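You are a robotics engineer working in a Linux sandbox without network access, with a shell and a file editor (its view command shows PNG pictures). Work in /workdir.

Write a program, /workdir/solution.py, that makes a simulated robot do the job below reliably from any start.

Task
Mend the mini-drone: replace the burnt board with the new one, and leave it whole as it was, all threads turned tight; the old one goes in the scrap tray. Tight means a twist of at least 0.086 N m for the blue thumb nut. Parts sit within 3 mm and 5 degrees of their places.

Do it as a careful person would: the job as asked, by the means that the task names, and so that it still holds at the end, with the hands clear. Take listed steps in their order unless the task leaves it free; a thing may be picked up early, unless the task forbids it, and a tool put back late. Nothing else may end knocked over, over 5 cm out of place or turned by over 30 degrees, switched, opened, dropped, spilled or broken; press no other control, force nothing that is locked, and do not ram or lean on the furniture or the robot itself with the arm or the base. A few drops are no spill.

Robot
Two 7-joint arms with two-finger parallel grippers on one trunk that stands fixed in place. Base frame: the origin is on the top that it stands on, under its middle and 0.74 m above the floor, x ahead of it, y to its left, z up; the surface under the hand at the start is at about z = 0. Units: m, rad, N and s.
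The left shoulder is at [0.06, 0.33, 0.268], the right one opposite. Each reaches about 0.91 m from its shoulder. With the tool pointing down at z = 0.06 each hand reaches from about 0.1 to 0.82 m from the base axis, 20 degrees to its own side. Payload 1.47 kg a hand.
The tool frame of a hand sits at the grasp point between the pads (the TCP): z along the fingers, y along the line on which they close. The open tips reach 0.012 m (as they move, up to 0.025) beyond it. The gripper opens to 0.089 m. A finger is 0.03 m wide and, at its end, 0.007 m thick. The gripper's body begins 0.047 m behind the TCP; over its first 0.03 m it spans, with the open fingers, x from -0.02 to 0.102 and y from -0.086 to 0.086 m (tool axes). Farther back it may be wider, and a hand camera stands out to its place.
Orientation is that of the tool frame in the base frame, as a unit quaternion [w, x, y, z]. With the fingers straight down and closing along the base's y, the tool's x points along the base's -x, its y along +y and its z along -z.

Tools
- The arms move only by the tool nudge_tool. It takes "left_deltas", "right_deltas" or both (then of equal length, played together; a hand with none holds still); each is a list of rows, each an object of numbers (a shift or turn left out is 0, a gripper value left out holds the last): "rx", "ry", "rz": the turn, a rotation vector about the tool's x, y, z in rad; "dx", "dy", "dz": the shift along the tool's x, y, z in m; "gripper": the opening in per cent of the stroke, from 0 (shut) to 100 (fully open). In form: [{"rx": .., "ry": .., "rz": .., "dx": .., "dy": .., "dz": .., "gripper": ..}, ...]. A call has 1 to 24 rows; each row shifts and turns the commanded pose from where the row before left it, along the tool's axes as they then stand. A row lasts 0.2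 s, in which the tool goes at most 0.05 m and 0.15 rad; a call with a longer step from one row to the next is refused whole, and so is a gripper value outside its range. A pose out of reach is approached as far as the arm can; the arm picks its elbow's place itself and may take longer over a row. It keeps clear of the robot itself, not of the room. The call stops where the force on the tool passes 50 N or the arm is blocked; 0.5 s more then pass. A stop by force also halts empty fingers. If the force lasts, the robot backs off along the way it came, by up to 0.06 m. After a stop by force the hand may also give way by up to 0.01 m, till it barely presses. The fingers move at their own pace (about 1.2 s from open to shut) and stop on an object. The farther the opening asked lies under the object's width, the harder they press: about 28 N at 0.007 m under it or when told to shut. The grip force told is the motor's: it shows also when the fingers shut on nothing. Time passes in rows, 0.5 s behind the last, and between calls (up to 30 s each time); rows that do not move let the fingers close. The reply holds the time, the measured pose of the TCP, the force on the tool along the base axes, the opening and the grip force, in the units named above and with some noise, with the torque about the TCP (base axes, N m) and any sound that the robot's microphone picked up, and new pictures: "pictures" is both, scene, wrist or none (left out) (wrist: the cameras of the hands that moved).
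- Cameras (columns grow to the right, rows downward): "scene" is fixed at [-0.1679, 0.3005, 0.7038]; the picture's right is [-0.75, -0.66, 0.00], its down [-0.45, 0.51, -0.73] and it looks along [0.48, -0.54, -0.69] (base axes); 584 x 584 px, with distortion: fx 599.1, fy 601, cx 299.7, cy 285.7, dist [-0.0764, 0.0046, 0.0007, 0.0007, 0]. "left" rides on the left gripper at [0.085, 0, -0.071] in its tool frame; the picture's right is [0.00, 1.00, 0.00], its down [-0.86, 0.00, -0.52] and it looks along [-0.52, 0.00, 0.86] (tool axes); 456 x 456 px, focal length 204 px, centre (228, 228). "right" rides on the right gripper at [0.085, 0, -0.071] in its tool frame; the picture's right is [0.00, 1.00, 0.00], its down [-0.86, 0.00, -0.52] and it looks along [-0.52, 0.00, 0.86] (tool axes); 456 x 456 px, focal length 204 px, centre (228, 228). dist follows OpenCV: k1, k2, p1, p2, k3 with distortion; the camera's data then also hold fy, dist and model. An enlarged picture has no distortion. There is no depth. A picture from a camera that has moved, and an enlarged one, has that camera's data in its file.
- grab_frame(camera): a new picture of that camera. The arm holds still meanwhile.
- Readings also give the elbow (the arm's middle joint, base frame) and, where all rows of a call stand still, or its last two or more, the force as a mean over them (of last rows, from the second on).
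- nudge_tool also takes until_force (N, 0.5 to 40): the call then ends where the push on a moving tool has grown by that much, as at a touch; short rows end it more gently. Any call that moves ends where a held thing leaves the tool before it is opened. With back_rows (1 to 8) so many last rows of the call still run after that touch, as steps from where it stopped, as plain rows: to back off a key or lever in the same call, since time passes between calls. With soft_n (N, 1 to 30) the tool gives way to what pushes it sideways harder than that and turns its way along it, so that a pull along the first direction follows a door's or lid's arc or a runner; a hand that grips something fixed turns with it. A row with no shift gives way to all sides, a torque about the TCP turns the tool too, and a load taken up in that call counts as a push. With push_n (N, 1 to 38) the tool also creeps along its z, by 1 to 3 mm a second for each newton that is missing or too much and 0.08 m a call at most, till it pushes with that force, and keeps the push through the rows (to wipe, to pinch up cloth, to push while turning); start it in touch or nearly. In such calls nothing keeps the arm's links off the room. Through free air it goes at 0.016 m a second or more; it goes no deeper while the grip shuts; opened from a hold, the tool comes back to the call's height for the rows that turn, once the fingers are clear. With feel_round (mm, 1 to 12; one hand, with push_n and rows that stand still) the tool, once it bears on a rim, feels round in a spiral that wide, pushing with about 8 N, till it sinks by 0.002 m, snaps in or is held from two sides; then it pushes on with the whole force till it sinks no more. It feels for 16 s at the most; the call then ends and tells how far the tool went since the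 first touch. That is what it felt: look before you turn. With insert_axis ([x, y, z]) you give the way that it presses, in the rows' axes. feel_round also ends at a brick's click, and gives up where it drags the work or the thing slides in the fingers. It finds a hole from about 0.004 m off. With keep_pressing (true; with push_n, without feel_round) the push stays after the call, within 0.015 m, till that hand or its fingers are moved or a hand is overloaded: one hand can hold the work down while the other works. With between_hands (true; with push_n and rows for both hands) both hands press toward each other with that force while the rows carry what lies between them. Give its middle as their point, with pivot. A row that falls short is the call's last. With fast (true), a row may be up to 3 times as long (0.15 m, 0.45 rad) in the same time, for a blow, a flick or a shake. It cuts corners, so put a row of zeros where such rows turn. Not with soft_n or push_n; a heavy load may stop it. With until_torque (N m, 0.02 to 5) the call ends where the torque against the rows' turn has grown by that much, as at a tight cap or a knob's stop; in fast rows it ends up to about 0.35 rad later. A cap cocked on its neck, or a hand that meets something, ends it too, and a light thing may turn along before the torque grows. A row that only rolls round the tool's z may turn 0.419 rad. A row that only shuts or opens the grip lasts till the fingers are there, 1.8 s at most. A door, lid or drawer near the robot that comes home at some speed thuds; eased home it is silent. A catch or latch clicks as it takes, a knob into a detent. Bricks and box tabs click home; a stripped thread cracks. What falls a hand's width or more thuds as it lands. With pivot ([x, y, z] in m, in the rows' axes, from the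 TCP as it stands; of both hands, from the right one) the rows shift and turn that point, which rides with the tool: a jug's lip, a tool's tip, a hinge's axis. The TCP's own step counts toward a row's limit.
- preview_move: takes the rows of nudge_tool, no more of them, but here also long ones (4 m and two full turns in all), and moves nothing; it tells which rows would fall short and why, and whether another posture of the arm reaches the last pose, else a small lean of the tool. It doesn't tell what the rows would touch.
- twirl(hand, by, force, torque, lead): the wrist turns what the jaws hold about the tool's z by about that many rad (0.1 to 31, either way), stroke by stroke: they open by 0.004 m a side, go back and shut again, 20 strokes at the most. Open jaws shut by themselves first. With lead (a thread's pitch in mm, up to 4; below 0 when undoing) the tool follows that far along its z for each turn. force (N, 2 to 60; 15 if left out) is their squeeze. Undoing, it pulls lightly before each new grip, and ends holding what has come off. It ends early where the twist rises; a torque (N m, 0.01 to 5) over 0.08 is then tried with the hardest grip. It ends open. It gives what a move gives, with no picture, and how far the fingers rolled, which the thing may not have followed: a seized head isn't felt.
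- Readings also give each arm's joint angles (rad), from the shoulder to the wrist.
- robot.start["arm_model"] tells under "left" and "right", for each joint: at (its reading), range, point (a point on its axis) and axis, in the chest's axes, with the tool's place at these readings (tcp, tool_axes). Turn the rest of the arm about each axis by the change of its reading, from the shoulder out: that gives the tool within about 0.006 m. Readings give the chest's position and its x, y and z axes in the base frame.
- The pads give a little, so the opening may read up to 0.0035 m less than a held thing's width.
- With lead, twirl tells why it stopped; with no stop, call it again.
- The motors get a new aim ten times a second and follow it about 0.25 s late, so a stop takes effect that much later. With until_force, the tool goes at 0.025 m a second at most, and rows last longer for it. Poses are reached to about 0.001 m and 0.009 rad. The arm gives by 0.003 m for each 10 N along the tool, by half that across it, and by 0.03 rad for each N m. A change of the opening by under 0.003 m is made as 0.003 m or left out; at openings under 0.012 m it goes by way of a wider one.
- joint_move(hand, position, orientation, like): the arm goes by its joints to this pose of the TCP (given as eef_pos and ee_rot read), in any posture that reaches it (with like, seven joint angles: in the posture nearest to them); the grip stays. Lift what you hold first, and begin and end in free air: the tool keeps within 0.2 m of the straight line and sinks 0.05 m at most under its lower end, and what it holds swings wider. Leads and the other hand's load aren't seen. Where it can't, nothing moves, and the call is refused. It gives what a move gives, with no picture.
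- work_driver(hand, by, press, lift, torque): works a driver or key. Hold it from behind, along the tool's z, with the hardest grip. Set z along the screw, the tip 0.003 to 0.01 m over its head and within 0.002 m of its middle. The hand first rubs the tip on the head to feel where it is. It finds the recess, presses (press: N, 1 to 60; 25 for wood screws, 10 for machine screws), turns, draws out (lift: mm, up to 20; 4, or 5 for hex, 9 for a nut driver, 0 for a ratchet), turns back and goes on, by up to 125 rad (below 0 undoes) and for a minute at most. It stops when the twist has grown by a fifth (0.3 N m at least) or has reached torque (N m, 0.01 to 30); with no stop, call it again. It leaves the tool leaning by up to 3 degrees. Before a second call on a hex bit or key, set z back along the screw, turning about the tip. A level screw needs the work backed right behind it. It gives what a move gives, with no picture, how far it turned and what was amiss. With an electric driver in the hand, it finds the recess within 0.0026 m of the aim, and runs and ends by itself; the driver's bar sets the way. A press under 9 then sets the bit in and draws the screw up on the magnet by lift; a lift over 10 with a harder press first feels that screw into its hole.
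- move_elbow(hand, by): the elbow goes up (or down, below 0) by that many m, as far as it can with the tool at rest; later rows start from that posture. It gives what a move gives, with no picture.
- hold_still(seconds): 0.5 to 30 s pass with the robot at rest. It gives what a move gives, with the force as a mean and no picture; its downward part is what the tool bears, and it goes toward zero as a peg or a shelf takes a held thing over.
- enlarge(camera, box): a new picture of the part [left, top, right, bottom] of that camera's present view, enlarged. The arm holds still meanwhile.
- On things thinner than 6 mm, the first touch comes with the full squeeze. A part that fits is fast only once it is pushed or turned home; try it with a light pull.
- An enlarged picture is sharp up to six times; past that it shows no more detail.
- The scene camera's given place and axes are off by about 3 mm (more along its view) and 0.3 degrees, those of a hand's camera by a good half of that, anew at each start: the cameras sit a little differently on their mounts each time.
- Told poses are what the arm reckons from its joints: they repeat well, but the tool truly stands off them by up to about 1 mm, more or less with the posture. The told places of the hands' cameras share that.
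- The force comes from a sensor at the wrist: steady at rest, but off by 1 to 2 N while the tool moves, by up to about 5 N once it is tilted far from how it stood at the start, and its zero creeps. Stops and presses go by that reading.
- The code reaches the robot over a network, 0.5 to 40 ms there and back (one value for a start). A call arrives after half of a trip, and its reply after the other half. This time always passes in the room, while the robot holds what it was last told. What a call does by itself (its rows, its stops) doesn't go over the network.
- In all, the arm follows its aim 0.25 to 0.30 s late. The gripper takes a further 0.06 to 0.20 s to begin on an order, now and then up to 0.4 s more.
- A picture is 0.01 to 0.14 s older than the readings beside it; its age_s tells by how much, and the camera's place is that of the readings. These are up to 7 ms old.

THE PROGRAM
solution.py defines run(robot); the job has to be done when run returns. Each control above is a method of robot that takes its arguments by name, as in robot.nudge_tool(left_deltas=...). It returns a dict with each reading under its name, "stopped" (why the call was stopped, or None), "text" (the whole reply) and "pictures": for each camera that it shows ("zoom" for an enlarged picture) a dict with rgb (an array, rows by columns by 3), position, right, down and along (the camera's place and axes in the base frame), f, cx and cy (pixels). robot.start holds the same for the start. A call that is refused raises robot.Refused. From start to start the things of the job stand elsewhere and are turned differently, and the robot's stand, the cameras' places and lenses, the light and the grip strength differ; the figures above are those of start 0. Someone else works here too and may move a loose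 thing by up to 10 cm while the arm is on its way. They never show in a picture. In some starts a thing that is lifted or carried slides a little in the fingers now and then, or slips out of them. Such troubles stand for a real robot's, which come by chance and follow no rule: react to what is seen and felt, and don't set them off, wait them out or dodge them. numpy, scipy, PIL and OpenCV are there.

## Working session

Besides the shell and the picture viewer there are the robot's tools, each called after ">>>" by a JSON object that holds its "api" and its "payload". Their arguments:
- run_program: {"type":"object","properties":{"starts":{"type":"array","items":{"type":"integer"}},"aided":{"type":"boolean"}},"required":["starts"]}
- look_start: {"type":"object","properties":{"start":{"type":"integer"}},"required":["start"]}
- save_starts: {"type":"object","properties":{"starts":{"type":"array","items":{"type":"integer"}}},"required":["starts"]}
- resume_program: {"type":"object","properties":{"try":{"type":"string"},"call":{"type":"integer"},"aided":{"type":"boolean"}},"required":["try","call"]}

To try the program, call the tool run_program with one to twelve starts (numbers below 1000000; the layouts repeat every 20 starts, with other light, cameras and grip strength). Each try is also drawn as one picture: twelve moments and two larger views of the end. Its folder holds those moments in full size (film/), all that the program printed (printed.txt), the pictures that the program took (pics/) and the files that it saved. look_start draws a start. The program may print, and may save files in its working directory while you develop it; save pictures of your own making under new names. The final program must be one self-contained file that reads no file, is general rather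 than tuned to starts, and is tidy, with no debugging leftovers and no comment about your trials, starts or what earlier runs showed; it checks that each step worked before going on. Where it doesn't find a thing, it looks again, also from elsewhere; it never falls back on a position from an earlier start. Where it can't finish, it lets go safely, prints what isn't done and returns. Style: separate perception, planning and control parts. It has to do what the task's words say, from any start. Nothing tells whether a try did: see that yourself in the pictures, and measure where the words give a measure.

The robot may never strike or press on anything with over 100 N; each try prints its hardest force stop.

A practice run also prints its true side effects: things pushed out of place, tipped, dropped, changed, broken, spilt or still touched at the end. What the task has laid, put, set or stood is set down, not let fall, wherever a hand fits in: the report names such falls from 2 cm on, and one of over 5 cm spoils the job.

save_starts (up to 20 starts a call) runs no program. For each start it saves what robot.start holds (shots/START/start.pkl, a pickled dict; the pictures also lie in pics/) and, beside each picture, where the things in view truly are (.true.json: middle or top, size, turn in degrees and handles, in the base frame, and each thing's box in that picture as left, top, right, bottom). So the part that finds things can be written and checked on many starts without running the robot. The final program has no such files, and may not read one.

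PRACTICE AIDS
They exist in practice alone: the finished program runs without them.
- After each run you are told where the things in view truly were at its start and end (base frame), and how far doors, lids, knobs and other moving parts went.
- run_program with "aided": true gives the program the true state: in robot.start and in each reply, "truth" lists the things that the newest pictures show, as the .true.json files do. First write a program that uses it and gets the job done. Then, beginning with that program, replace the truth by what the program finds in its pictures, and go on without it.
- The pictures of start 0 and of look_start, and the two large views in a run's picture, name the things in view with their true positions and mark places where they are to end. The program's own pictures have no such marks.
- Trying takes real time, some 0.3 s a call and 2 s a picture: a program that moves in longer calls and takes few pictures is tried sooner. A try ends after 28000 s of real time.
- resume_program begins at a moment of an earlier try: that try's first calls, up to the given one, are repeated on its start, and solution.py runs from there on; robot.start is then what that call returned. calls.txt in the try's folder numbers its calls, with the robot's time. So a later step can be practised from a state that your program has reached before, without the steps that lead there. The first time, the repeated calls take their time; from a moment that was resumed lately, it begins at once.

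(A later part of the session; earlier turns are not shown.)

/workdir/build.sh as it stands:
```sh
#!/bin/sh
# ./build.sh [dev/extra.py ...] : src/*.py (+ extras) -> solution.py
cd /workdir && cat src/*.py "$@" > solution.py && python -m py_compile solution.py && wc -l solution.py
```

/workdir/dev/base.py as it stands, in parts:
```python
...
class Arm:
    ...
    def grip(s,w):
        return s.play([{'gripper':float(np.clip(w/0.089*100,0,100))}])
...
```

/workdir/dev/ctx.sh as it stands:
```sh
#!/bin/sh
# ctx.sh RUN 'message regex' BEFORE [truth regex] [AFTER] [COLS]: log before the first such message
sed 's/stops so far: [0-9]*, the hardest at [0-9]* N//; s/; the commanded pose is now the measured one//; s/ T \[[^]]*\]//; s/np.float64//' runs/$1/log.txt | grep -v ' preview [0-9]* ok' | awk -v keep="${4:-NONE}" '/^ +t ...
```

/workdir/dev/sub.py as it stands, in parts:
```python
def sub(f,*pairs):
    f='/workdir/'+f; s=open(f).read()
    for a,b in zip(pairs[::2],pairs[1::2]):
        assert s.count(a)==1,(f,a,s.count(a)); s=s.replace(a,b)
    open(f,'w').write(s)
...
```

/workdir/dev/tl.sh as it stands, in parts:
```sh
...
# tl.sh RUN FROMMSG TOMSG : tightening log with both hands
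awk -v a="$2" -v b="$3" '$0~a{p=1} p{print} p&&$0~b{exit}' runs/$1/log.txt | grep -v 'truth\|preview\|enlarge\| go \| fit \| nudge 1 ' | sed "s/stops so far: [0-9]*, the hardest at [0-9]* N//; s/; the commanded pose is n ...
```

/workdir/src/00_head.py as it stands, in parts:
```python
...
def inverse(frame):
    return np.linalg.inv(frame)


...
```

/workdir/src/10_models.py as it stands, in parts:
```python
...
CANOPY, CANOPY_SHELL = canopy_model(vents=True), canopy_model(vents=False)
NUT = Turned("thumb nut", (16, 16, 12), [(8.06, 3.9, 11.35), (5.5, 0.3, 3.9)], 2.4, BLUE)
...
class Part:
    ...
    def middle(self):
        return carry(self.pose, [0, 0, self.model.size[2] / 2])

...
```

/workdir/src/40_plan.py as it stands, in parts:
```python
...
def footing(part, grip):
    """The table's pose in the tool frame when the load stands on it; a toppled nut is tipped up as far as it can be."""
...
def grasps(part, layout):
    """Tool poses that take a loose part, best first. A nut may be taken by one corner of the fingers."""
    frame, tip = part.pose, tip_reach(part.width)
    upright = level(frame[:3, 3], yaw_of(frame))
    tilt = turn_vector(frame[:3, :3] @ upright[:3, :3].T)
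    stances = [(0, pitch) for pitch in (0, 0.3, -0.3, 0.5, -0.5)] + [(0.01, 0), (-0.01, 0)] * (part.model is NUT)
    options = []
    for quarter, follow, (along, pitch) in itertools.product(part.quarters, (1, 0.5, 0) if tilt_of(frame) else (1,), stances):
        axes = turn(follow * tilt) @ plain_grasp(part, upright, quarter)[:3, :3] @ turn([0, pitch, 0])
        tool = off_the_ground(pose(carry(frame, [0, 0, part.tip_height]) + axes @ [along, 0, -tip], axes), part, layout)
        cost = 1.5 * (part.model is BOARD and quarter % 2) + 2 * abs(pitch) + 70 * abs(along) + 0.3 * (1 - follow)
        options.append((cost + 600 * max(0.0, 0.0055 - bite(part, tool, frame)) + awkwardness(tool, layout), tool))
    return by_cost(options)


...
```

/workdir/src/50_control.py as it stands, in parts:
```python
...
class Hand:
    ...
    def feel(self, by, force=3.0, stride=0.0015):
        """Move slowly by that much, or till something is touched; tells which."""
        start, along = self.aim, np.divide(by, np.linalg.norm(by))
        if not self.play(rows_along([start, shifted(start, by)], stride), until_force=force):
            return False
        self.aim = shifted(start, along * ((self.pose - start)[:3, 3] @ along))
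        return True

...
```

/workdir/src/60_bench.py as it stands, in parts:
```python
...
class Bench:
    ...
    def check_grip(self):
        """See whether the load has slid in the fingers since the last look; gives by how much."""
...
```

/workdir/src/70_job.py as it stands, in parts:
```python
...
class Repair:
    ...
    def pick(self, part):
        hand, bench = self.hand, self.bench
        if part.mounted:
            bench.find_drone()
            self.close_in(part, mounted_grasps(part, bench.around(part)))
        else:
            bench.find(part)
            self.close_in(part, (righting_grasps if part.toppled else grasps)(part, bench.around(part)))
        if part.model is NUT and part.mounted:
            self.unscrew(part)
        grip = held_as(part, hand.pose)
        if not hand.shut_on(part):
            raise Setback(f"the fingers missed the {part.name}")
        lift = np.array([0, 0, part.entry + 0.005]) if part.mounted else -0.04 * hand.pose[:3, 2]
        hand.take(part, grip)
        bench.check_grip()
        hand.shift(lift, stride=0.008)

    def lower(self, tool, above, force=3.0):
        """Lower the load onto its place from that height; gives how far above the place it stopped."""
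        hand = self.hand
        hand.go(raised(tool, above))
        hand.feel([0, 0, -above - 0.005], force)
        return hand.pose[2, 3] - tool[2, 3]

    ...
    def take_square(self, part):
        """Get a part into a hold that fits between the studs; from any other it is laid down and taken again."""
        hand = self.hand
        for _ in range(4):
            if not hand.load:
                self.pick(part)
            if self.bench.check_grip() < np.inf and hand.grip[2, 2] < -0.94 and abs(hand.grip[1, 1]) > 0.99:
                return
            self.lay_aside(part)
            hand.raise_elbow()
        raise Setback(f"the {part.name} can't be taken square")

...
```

```bash
cd /workdir; sed 's/stops so far: [0-9]*, the hardest at [0-9]* N//; s/; the commanded pose is now the measured one//; s/ T \[[^]]*\]//; s/np.float64//' runs/024_start1/log.txt | awk '/^232 /{p=1} /##### recover there is no room/{print; exit} p' | grep -v "truth\| fit " | cut -c1-190 | head -110
```

```text
232 grab_frame {'camera': 'left'}
##### DROP [ 192. -168.  135.] [([190.0, -173.0, 46.0], -95.0, 22)] 232
233 move_ 0  {'hand': 'left', 'by': 0.2} t=383.8 [0.1919, -0.1679, 0.1349] q7 0.86 [1.4, 0.3, -0.1, 2.0, 0.0, 0.9, 0.9] E [0.088, 0.2081, 0.5381] w 0.008 F [-0.1, -0.3, 0.4] left hand out of
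234 preview 3 ok
235 nudge 7   t=385.8 [0.1374, -0.1425, 0.1149] q7 0.967 w 0.008 F [-0.2, -0.7, 0.41] 
    go [-0.1, 0.1, 0.4, -0.0, 0.0, 0.1]
236 enlarge {'camera': 'left', 'box': [164, 76, 290, 202]}
237 nudge 7   t=387.9 [0.1923, -0.1675, 0.1143] q7 0.841 w 0.008 F [-0.09, -0.57, 0.62] 
    go [0.4, 0.4, -0.2, 0.1, 0.1, -0.1]
238 enlarge {'camera': 'left', 'box': [174, 153, 280, 259]}
239 preview 4 ok
240 nudge 1 [52]  t=392.9 [0.1923, -0.1675, 0.1142] q7 0.841 w 0.046 F [-0.04, -0.62, 0.62] 
241 nudge 11   t=395.7 [0.1967, -0.1995, 0.1202] q7 1.206 w 0.046 F [0.26, -0.65, 0.33] 
    go [-0.1, -0.0, -0.4, -0.0, -0.0, -0.1]
242 enlarge {'camera': 'left', 'box': [188, 185, 264, 261]}
243 nudge 7   t=397.7 [0.1933, -0.185, 0.0799] q7 1.206 w 0.046 F [0.16, -0.75, 0.43] 
    go [-0.1, 0.1, 0.5, -0.0, 0.0, 0.1]
244 nudge 8  {'until_force': 3.0} t=399.9 [0.1922, -0.1812, 0.0692] q7 1.206 w 0.046 F [0.4, -0.1, 0.8] 
    held_as [ 1.0765 -0.     28.7594] -17.3
245 nudge 1 [0]  t=405.5 [0.1927, -0.1815, 0.0694] q7 1.208 w 0.0364 F [-0.21, -0.03, 0.65] 
246 enlarge {'camera': 'left', 'box': [175, 216, 279, 320]}
    check_grip (0.0, array([ 1.0765, -0.    , 28.7594]), (-17.3))
247 nudge 6   t=407.3 [0.1959, -0.1945, 0.1065] q7 1.213 w 0.0348 F [0.2, -0.5, 0.3] 
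248 enlarge {'camera': 'left', 'box': [173, 217, 276, 320]}
    check_grip (inf, array([ 1.0765, -0.    , 28.7594]), (-17.3))
249 preview 4 ok
250 nudge 15   t=412.0 [0.323, -0.2382, 0.073] q7 0.826 E [0.1779, 0.1049, 0.423] w 0.0348 F [0.11, -0.51, 0.45] 
    go [0.5, -0.1, 0.2, 0.1, -0.0, 0.1]
251 enlarge {'camera': 'left', 'box': [173, 217, 276, 320]}
    check_grip (inf, array([ 1.0765, -0.    , 28.7594]), (-17.3))
252 nudge 7  {'until_force': 6} t=414.1 [0.323, -0.238, 0.043] q7 0.812 [1.1, 0.9, -0.1, 1.2, 0.3, 1.2, 0.8] w 0.0348 F [-0.2, -0.4, 0.8] 
253 nudge 5   t=415.7 [0.3233, -0.2383, 0.0401] q7 0.812 w 0.0348 F [-0.03, -0.31, 0.61] 
    go [0.8, -0.2, 0.3, 0.2, -0.0, 0.1]
254 nudge 12  {'until_force': 3.0} t=417.7 [0.3232, -0.2384, 0.0329] q7 0.808 w 0.0348 F [0.0, 0.0, 1.7] stopped in row 8 (left hand): the force on the tool changed by as much as was asked; 
    lower 5.13
255 nudge 3   t=418.9 [0.3234, -0.2382, 0.0726] q7 0.829 w 0.0348 F [0.2, -0.6, 0.3] 
256 preview 6 ok
257 nudge 23   t=425.0 [0.1527, -0.0217, 0.0723] q7 0.466 E [0.0891, 0.2542, 0.5541] w 0.0348 F [0.05, -0.46, 0.36] 
    go [-0.5, -0.4, -0.5, -0.1, -0.1, -0.1]
258 enlarge {'camera': 'left', 'box': [173, 217, 276, 320]}
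    check_grip (inf, array([ 1.0765, -0.    , 28.7594]), (-17.3))
259 nudge 7  {'until_force': 6} t=427.1 [0.1531, -0.0217, 0.0425] q7 0.45 [1.2, 0.2, 0.1, 2.4, 0.2, 0.8, 0.4] w 0.0348 F [0.0, -0.5, 0.8] 
260 nudge 5   t=428.7 [0.1534, -0.0221, 0.0403] q7 0.449 w 0.0348 F [0.2, -0.6, 0.6] 
    go [0.2, -0.8, 0.5, 0.1, -0.2, 0.1]
261 nudge 12  {'until_force': 3.0} t=430.6 [0.1537, -0.0218, 0.0329] q7 0.443 w 0.0348 F [0.2, -0.5, 1.4] stopped in row 7 (left hand): the force on the tool changed by as much as was asked;
    lower 5.13
262 nudge 3   t=431.7 [0.1536, -0.0219, 0.0732] q7 0.466 w 0.0348 F [0.0, -0.3, 0.8] 
263 preview 6 ok
264 nudge 20   t=437.3 [0.1875, 0.0702, 0.0733] q7 -0.34 E [0.065, 0.3082, 0.565] w 0.0348 F [0.17, -0.64, 0.39] 
    go [-0.9, 0.2, 0.5, -0.2, 0.1, 0.1]
265 enlarge {'camera': 'left', 'box': [173, 217, 276, 320]}
    check_grip (inf, array([ 1.0765, -0.    , 28.7594]), (-17.3))
266 nudge 7  {'until_force': 6} t=439.4 [0.1882, 0.0696, 0.0435] q7 -0.316 [1.1, -0.0, 0.1, 2.6, -0.2, 0.8, -0.3] w 0.0348 F [-0.1, -0.6, 1.0] 
267 nudge 6   t=441.1 [0.1884, 0.0697, 0.04] q7 -0.312 w 0.0348 F [0.23, -0.56, 0.76] 
    go [0.0, -0.3, 0.2, 0.0, -0.1, 0.1]
268 nudge 12  {'until_force': 3.0} t=443.1 [0.1884, 0.0693, 0.0329] q7 -0.305 w 0.0348 F [-0.1, -0.1, 1.6] stopped in row 7 (left hand): the force on the tool changed by as much as was asked
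    lower 5.13
269 nudge 3   t=444.3 [0.1886, 0.07, 0.073] q7 -0.347 w 0.0348 F [0.1, -0.6, 0.2] 
270 preview 5 ok
271 nudge 21   t=449.9 [0.3843, -0.086, 0.0733] q7 -0.941 E [0.158, 0.178, 0.5049] w 0.0348 F [0.01, -0.83, 0.45] 
    go [0.1, 0.2, 0.5, 0.0, 0.0, 0.1]
272 enlarge {'camera': 'left', 'box': [173, 217, 276, 320]}
    check_grip (inf, array([ 1.0765, -0.    , 28.7594]), (-17.3))
273 nudge 7  {'until_force': 6} t=452.0 [0.3844, -0.0859, 0.0425] q7 -0.915 [1.0, 0.5, 0.0, 1.9, -0.4, 0.9, -0.9] w 0.0348 F [0.1, -0.3, 0.6] 
274 nudge 5   t=453.6 [0.3846, -0.086, 0.0399] q7 -0.913 w 0.0348 F [0.12, -0.66, 0.54] 
    go [0.4, 0.2, 0.1, 0.1, 0.0, 0.0]
275 nudge 12  {'until_force': 3.0} t=455.5 [0.3848, -0.0865, 0.0329] q7 -0.908 w 0.0348 F [0.2, -0.8, 1.2] stopped in row 7 (left hand): the force on the tool changed by as much as was asked
    lower 5.13
276 nudge 3   t=456.7 [0.3837, -0.0859, 0.0731] q7 -0.935 w 0.0348 F [0.4, -0.4, 0.9] 
277 preview 4 ok
278 nudge 17   t=461.5 [0.3562, 0.0703, 0.0727] q7 -0.628 E [0.1249, 0.258, 0.549] w 0.0348 F [0.25, -0.68, 0.43] 
    go [-0.2, 0.3, -0.1, -0.0, 0.1, -0.0]
279 enlarge {'camera': 'left', 'box': [173, 217, 276, 320]}
    check_grip (inf, array([ 1.0765, -0.    , 28.7594]), (-17.3))
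280 nudge 7  {'until_force': 6} t=463.5 [0.3562, 0.0696, 0.0427] q7 -0.602 [0.9, 0.2, -0.0, 2.3, -0.3, 0.8, -0.6] w 0.0348 F [0.0, -0.3, 0.6] 
281 nudge 5   t=465.1 [0.3562, 0.0698, 0.0396] q7 -0.6 w 0.0348 F [-0.08, -0.76, 0.85] 
    go [-0.2, -0.2, -0.2, -0.0, -0.0, -0.0]
282 nudge 12  {'until_force': 3.0} t=467.0 [0.3564, 0.0693, 0.0332] q7 -0.593 w 0.0348 F [0.2, -0.5, 1.9] stopped in row 7 (left hand): the force on the tool changed by as much as was asked;
    lower 5.43
283 nudge 4   t=468.4 [0.3561, 0.07, 0.0727] q7 -0.627 w 0.0348 F [0.2, -0.6, 0.5] 
284 preview 6 ok
285 nudge 24   t=474.5 [0.3329, -0.2974, 0.0729] q7 1.344 E [0.1839, 0.0909, 0.3939] w 0.0348 F [0.03, -0.62, 0.21] 
286 nudge 1   t=475.2 [0.3329, -0.2975, 0.073] q7 1.344 w 0.0348 F [0.02, -0.57, 0.52] 
    go [0.6, -0.2, 0.2, 0.1, -0.1, 0.1]
287 enlarge {'camera': 'left', 'box': [173, 217, 276, 320]}
    check_grip (inf, array([ 1.0765, -0.    , 28.7594]), (-17.3))
288 nudge 7  {'until_force': 6} t=477.3 [0.333, -0.2975, 0.0429] q7 1.326 [1.1, 1.0, -0.1, 1.1, 0.4, 1.1, 1.3] w 0.0348 F [0.1, -0.4, 0.9] 
289 nudge 5   t=478.9 [0.3331, -0.2973, 0.0397] q7 1.325 w 0.0348 F [0.24, -0.19, 0.89] 
    go [0.8, -0.0, -0.1, 0.2, -0.0, -0.0]
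290 nudge 12  {'until_force': 3.0} t=481.0 [0.3331, -0.2977, 0.0328] q7 1.323 w 0.0348 F [-0.4, -0.2, 1.2] stopped in row 8 (left hand): the force on the tool changed by as much as was asked
    lower 5.03
291 nudge 4   t=482.4 [0.3331, -0.2972, 0.0732] q7 1.346 w 0.0348 F [0.1, -0.4, 0.9] 
292 preview 8 fall short: row 2, 3, 4, 5, 6, 7 (row 2: the arm is stretched; short by 0.002 m and 0.122 rad; another posture of the arm reaches the last pose)
293 preview 8 fall short: row 2, 3, 4, 5, 6, 7, 8 (row 2: the arm is stretched; short by 0.002 m and 0.122 rad; another posture of the arm reaches the last pose)
294 preview 6 ok
295 nudge 24   t=488.4 [0.2511, 0.0802, 0.0722] q7 -0.461 E [0.079, 0.296, 0.563] w 0.0348 F [0.07, -0.67, 0.56] 
296 nudge 2   t=489.4 [0.2511, 0.0801, 0.0723] q7 -0.461 w 0.0348 F [0.09, -0.5, 0.78] 
    go [-0.3, -0.4, -0.5, -0.1, -0.1, -0.1]
297 enlarge {'camera': 'left', 'box': [173, 217, 276, 320]}
    check_grip (inf, array([ 1.0765, -0.    , 28.7594]), (-17.3))
298 nudge 7  {'until_force': 6} t=491.5 [0.2505, 0.0795, 0.0417] q7 -0.422 [0.9, 0.0, 0.1, 2.6, -0.3, 0.8, -0.4] w 0.0348 F [0.1, -0.6, 0.6] 
299 nudge 5   t=493.0 [0.2507, 0.0799, 0.0392] q7 -0.419 w 0.0348 F [0.15, -0.5, 0.53] 
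    go [-0.7, -0.6, -0.6, -0.2, -0.1, -0.1]
300 nudge 12  {'until_force': 3.0} t=494.8 [0.2511, 0.0804, 0.0334] q7 -0.41 w 0.0348 F [0.1, 0.0, 1.7] stopped in row 6 (left hand): the force on the tool changed by as much as was asked; t
    lower 5.63
301 nudge 3   t=496.0 [0.251, 0.0799, 0.0734] q7 -0.464 w 0.0348 F [0.2, -0.4, 0.6] 
302 preview 5 ok
303 nudge 24   t=502.1 [0.3709, -0.2407, 0.0731] q7 -1.265 E [0.179, 0.1139, 0.4351] w 0.0348 F [0.3, -0.61, 0.27] 
    go [-0.3, 0.0, 0.3, -0.1, 0.0, 0.1]
304 enlarge {'camera': 'left', 'box': [173, 217, 276, 320]}
```

```bash
cd /workdir; cat dev/sub.py; cat > dev/ed.py <<'EOF'
from sub import *
sub('70_job', '''            bench.check_grip()
            tool = spot @ inverse(footing(part, hand.grip))
            if not hand.feel([0, 0, -0.03], force=6, stride=0.005) and self.lower(tool, 0.012) < 0.005:
''', '''            doubt = 0.005 if bench.check_grip() < np.inf else 0.011      # of the height at which it touches down
            tool = spot @ inverse(footing(part, hand.grip))
            if not hand.feel([0, 0, -0.03], force=6, stride=0.005) and self.lower(tool, 0.012) < doubt:
''')
sub('70_job', '''            if self.bench.check_grip() < np.inf and hand.grip[2, 2] < -0.94 and abs(hand.grip[1, 1]) > 0.99:
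                return
''', '''            seen = self.bench.check_grip() < np.inf
            if seen and hand.grip[2, 2] < -0.94 and abs(hand.grip[1, 1]) > 0.99 and abs(hand.grip[0, 3]) < 0.018:
                return
''')
sub('40_plan', '''    """Tool poses that take a loose part, best first. A nut may be taken by one corner of the fingers."""
''', '''    """Tool poses that take a loose part, best first. Where there is little room it is taken off its middle."""
''')
sub('40_plan', '''    stances = [(0, pitch) for pitch in (0, 0.3, -0.3, 0.5, -0.5)] + [(0.01, 0), (-0.01, 0)] * (part.model is NUT)
''', '''    offsets = {NUT: (0.01, -0.01), CANOPY: (0.024, -0.024)}.get(part.model, ())
    stances = [(0, pitch) for pitch in (0, 0.3, -0.3, 0.5, -0.5)] + [(along, 0) for along in offsets]
''')
EOF
cd dev && python ed.py; cd ..; grep -n "offsets = {" src/*.py | cut -c1-150; grep -n "DROP\|recover" runs/024_start{3,5,6,7,11,13,15,17,19}/printed.txt | cut -c1-150
```

```text
def sub(f,*pairs):
    f='/workdir/'+f; s=open(f).read()
    for a,b in zip(pairs[::2],pairs[1::2]):
        assert s.count(a)==1,(f,a,s.count(a)); s=s.replace(a,b)
    open(f,'w').write(s)
def between(f,a,b,new):
    f='/workdir/'+f; s=open(f).read(); i=s.index(a); j=s.index(b,i) if b else len(s)
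    open(f,'w').write(s[:i]+new+s[j:])
runs/024_start3/printed.txt:8:DROP [ 252. -136.  135.] [([259.0, -160.0, 36.0], -47.0, 6)] 225
runs/024_start3/printed.txt:9:done recover 241
runs/024_start3/printed.txt:11:DROP [297. -73. 135.] [([296.0, -82.0, 33.0], 32.0, 51)] 249
runs/024_start3/printed.txt:12:recover the new board isn't in view 306
runs/024_start3/printed.txt:13:recover the new board isn't in view 364
runs/024_start3/printed.txt:14:recover the new board isn't in view 428
runs/024_start5/printed.txt:6:DROP [ 253. -171.  135.] [([265.0, -159.0, 48.0], -118.0, 15)] 164
runs/024_start5/printed.txt:7:done recover 180
runs/024_start5/printed.txt:9:DROP [ 239. -144.  135.] [([239.0, -163.0, 54.0], -111.0, 2)] 188
runs/024_start5/printed.txt:10:done recover 204
runs/024_start5/printed.txt:12:DROP [ 219. -164.  135.] [([224.0, -185.0, 55.0], -160.0, 32)] 212
runs/024_start5/printed.txt:13:recover the fingers missed the canopy 225
runs/024_start5/printed.txt:14:done recover 266
runs/024_start6/printed.txt:8:DROP [ 312. -103.  135.] [([345.0, -106.0, 5.0], 64.0, 180)] 228
runs/024_start6/printed.txt:9:recover the new board isn't in view 285
runs/024_start6/printed.txt:10:recover the new board isn't in view 343
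runs/024_start6/printed.txt:11:recover the new board isn't in view 407
runs/024_start7/printed.txt:9:DROP [ 328. -107.  135.] [([407.0, -111.0, 5.0], -24.0, 0)] 245
runs/024_start7/printed.txt:10:done recover 271
runs/024_start7/printed.txt:12:DROP [ 320. -110.  135.] [([321.0, -106.0, 37.0], 89.0, 8)] 279
runs/024_start7/printed.txt:13:done recover 295
runs/024_start7/printed.txt:15:DROP [ 301. -120.  135.] [([303.0, -153.0, 37.0], 34.0, 180)] 303
runs/024_start7/printed.txt:16:recover the new board isn't in view 360
runs/024_start7/printed.txt:17:recover the new board isn't in view 418
runs/024_start7/printed.txt:18:recover the new board isn't in view 482
runs/024_start11/printed.txt:8:DROP [ 294. -117.  135.] [([274.0, -108.0, 46.0], 166.0, 152)] 228
runs/024_start11/printed.txt:9:recover the new board isn't in view 286
runs/024_start11/printed.txt:10:recover the new board isn't in view 344
runs/024_start11/printed.txt:11:recover the new board isn't in view 408
runs/024_start13/printed.txt:8:DROP [ 235. -103.  135.] [([323.0, -84.0, 5.0], -71.0, 0)] 228
runs/024_start13/printed.txt:9:done recover 277
runs/024_start13/printed.txt:11:DROP [ 203. -110.  135.] [([202.0, -86.0, 37.0], -3.0, 1)] 285
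runs/024_start13/printed.txt:12:done recover 301
runs/024_start13/printed.txt:14:DROP [ 208. -143.  135.] [([212.0, -152.0, 37.0], 3.0, 7)] 309
runs/024_start13/printed.txt:15:done recover 325
runs/024_start15/printed.txt:6:DROP [ 213. -156.  135.] [([211.0, -155.0, 43.0], -177.0, 0)] 164
runs/024_start15/printed.txt:7:recover the fingers missed the canopy 177
runs/024_start15/printed.txt:8:recover the fingers missed the canopy 192
runs/024_start15/printed.txt:9:recover the fingers missed the canopy 214
runs/024_start17/printed.txt:6:DROP [ 188. -148.  135.] [([200.0, -156.0, 48.0], -172.0, 12)] 164
runs/024_start17/printed.txt:7:done recover 180
runs/024_start17/printed.txt:9:DROP [ 196. -142.  135.] [([197.0, -150.0, 48.0], -155.0, 11)] 188
runs/024_start17/printed.txt:10:done recover 205
runs/024_start17/printed.txt:12:DROP [ 192. -125.  135.] [([191.0, -124.0, 43.0], -174.0, 0)] 213
runs/024_start17/printed.txt:13:recover the fingers missed the canopy 226
runs/024_start17/printed.txt:14:recover the fingers missed the canopy 241
runs/024_start17/printed.txt:15:recover the fingers missed the canopy 263
runs/024_start19/printed.txt:8:DROP [ 344. -125.  135.] [([325.0, -123.0, 50.0], 172.0, 90)] 225
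runs/024_start19/printed.txt:9:recover the new board isn't in view 282
runs/024_start19/printed.txt:10:recover the new board isn't in view 340
runs/024_start19/printed.txt:11:recover the new board isn't in view 404Traceback (most recent call last):
  File "/workdir/dev/ed.py", line 2, in <module>
    sub('70_job', '''            bench.check_grip()
    ~~~^^^^^^^^^^^^^^^^^^^^^^^^^^^^^^^^^^^^^^^^^^^^
                tool = spot @ inverse(footing(part, hand.grip))
                ^^^^^^^^^^^^^^^^^^^^^^^^^^^^^^^^^^^^^^^^^^^^^^^
    ...<3 lines>...
                if not hand.feel([0, 0, -0.03], force=6, stride=0.005) and self.lower(tool, 0.012) < doubt:
                ^^^^^^^^^^^^^^^^^^^^^^^^^^^^^^^^^^^^^^^^^^^^^^^^^^^^^^^^^^^^^^^^^^^^^^^^^^^^^^^^^^^^^^^^^^^
    ''')
    ^^^^
  File "/workdir/dev/sub.py", line 2, in sub
    f='/workdir/'+f; s=open(f).read()
                       ~~~~^^^
FileNotFoundError: [Errno 2] No such file or directory: '/workdir/70_job'
```

```bash
cd /workdir; sed -i "s/sub('70_job'/sub('src\/70_job.py'/; s/sub('40_plan'/sub('src\/40_plan.py'/" dev/ed.py; cd dev && python ed.py; cd ..; grep -n "offsets = {" src/*.py | cut -c1-150; dev/ctx.sh 024_start15 'fingers missed' 22 NONE 0 170; cat dev/d5.py | head -30; cat dev/lib.py | head -40
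```

```text
src/40_plan.py:281:    offsets = {NUT: (0.01, -0.01), CANOPY: (0.024, -0.024)}.get(part.model, ())
    fit canopy 2 from [215.5 -158.0 0.0] y91.4 t16.2 to [216.5 -157.5 0.1] y94.3 t14.0 0.14 
    fit canopy 2 from [215.4 -158.7 6.0] y91.4 t16.2 to [215.7 -158.3 13.5] y92.7 t22.0 0.08 
    fit canopy 2 from [215.5 -157.3 -6.0] y91.4 t16.2 to [215.7 -158.4 -2.9] y93.6 t9.7 0.15 
    fit canopy 2 from [215.5 -158.0 0.0] y93.7 t16.2 to [216.0 -157.5 1.1] y90.9 t10.7 0.13 
    fit canopy 2 from [215.4 -158.7 6.0] y93.7 t16.2 to [215.5 -158.3 6.0] y90.5 t12.9 0.17 
    fit canopy 2 from [215.5 -157.3 -6.0] y93.7 t16.2 to [216.7 -156.2 -4.9] y91.2 t8.9 0.12 
    fit canopy 2 from [215.5 -158.0 0.0] y91.4 t16.2 to [218.3 -156.7 0.1] y91.2 t16.8 0.12 
    fit canopy 2 from [215.4 -158.7 6.0] y91.4 t16.2 to [217.3 -159.7 8.3] y89.7 t19.6 0.13 
    fit canopy 2 from [215.5 -157.3 -6.0] y91.4 t16.2 to [217.7 -158.4 -4.2] y86.7 t21.6 0.07 
    fit canopy 1 from [209.7 -150.0 30.0] y90.0 t0.0 to [209.5 -154.2 30.0] y92.7 t0.0 0.45 
    fit canopy 1 from [209.5 -154.2 30.0] y92.7 t0.0 to [209.5 -155.1 30.0] y92.7 t0.0 0.34 
    fit canopy 2 from [209.5 -155.1 30.0] y92.7 t0.0 to [210.2 -155.6 33.6] y92.8 t0.1 0.91 
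172 nudge 1 [65]  t=290.5 [0.2123, -0.1558, 0.1197] q7 -0.333 w 0.0576 F [0.1, 0.17, 0.51] 
173 nudge 7   t=292.4 [0.2099, -0.1557, 0.1409] q7 -0.3 w 0.0576 F [0.13, 0.1, 0.36] 
    go [-0.3, -0.1, -0.1, -0.1, -0.0, -0.0]
174 enlarge {'camera': 'left', 'box': [166, 150, 287, 271]}
    fit canopy 1 from [210.2 -155.6 33.6] y92.8 t0.0 to [210.4 -155.5 33.6] y92.7 t0.0 0.97 
175 nudge 7   t=294.4 [0.2105, -0.1556, 0.1042] q7 -0.333 w 0.0576 F [0.22, -0.18, 0.42] 
    go [0.1, -0.1, 0.2, 0.0, -0.0, 0.1]
176 nudge 13  {'until_force': 3.0} t=297.6 [0.2101, -0.156, 0.0859] q7 -0.342 E [0.0781, 0.1871, 0.5279] w 0.0576 F [0.0, 0.1, 0.6] 
    held_as [-0.2592  0.     52.3275] -0.2
177 nudge 1 [0]  t=299.2 [0.2101, -0.1561, 0.086] q7 -0.342 w 0.0 F [0.1, -0.03, 0.59] 
##### recover the fingers missed the canopy 177
exec(open('dev/lib.py').read())
def mount(run):
    l=[l for l in open(f'runs/{run}/log.txt') if 'fit canopy 5' in l][-1]; return np.array(l[l.rindex('[')+1:l.rindex(']')].split(),float)*1e-3
def before(run,msg,k=2,nth=0):
    L=open(f'runs/{run}/log.txt').read().split('\n'); i=[i for i,l in enumerate(L) if msg in l][nth]
    return [View(pic(run,n),mount(run)) for n in [int(l.split()[0]) for l in L[:i] if re.match(r'\d+ enlarge',l)][-k:]]
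if __name__=='__main__':
    ims=[overlay(v,TRAY,level([.1795,-.3505,0],np.radians(87.1))) for v in before('020_start4',"tray isn't in view")]
    ims+=[overlay(v,BOARD,level([.2812,-.3288,.0035],np.radians(87.6))) for v in before('020_start5',"isn't seen in the tray")]
    ims+=[overlay(v,NUT,level([.2617,-.1228,.057],0)) for v in before('020_start12',"isn't on its stud")]
    show(ims[::2]+ims[1::2],3)
    d=[]
    for f in glob.glob('runs/0[12][09]_start*/log.txt'):
        for l in open(f):
            m=re.match(r' +fit plate (\d) from \[(.*?)\] y(\S+) .* to \[(.*?)\] y(\S+) \S+ (\S+)',l)
            if m and m.group(4).endswith('33.0') and m.group(2).endswith('33.0'):
                a,b=np.array(m.group(2).split(),float),np.array(m.group(4).split(),float); d.append((np.linalg.norm(a-b),abs((float(m.group(5))-float(m.group(3))+180)%360-180),float(m.group(6))))
    d=np.array(d); print(len(d),np.percentile(d,[10,50,75,90,95,100],axis=0).T)
import json,glob,sys,pickle,os
for _f in sorted(glob.glob('/workdir/src/*.py')): exec(open(_f).read())
np.set_printoptions(precision=2,suppress=True,linewidth=190)
def pic(run,n):
    ns=[int(l.split()[0]) for l in open(f'/workdir/runs/{run}/log.txt') if re.match(r'\d+ (enlarge|grab_frame)',l)]
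    f=sorted((x for x in glob.glob(f'/workdir/runs/{run}/pics/*.png') if '/000_' not in x),key=lambda x:int(os.path.basename(x).split('_')[0]))[-len(ns):][ns.index(n)]; j=json.load(open(f[:-4]+'.json')); j['rgb']=cv2.imread(f)[...,::-1].copy(); return j
def P(F): return f"[{F[0,3]*1e3:.2f} {F[1,3]*1e3:.2f} {F[2,3]*1e3:.2f}] y{np.degrees(yaw_of(F)):.1f} t{np.degrees(tilt_of(F)):.1f}"
def calls(run):
    out={}
    for l in open(f'/workdir/runs/{run}/log.txt'):
        m=re.match(r'(\d+) .*t=([\d.]+) (\[[^\]]*\])',l)
        if m: out[int(m.group(1))]=np.array(eval(m.group(3)))
    return out
def overlay(view,model,F,scale=1):
    im=cv2.resize(view.rgb.clip(0,255).astype('u1'),None,fx=scale,fy=scale)
    e=find_edges(view,model,F,0.8*MM); ok=e[3]&(abs(edge_misses(view,F,e))<0.25e-3)
    for p,o in zip(view.project(carry(F,e[0])),ok): cv2.circle(im,tuple(((p+.5)*scale).astype(int)),1,(0,255,0) if o else (255,0,0),-1)
    return im
def show(ims,cols=4,name='a'):
    ims=list(ims); h,w=ims[0].shape[:2]; ims=[cv2.resize(i.clip(0,255).astype('u1'),(w,h)) for i in ims]
    while len(ims)%cols and len(ims)>cols: ims.append(np.zeros_like(ims[0]))
    cv2.imwrite(f'/workdir/view/{name}.png',np.vstack([np.hstack(ims[i:i+cols]) for i in range(0,len(ims),cols)])[...,::-1])
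```

```bash
cd /workdir; grep -H "slipped" runs/*/printed.txt | cut -c1-150; ls runs | wc -l; ./build.sh dev/wrap.py
```

```text
runs/011_start9/printed.txt:scrap the burnt board: the burnt board slipped out of the fingers
runs/016_start7/printed.txt:take off the second nut: the second nut slipped out of the fingers
runs/020_start8/printed.txt:take off the canopy: the canopy slipped out of the fingers
runs/021_start0/printed.txt:put on the new board: the new board slipped out of the fingers
runs/021_start2/printed.txt:take off the first nut: the first nut slipped out of the fingers
runs/023_start9/printed.txt:recover the first nut slipped out of the fingers 192
runs/024_start7/printed.txt:off the canopy slipped out of the fingers 158
105
1893 solution.py
```

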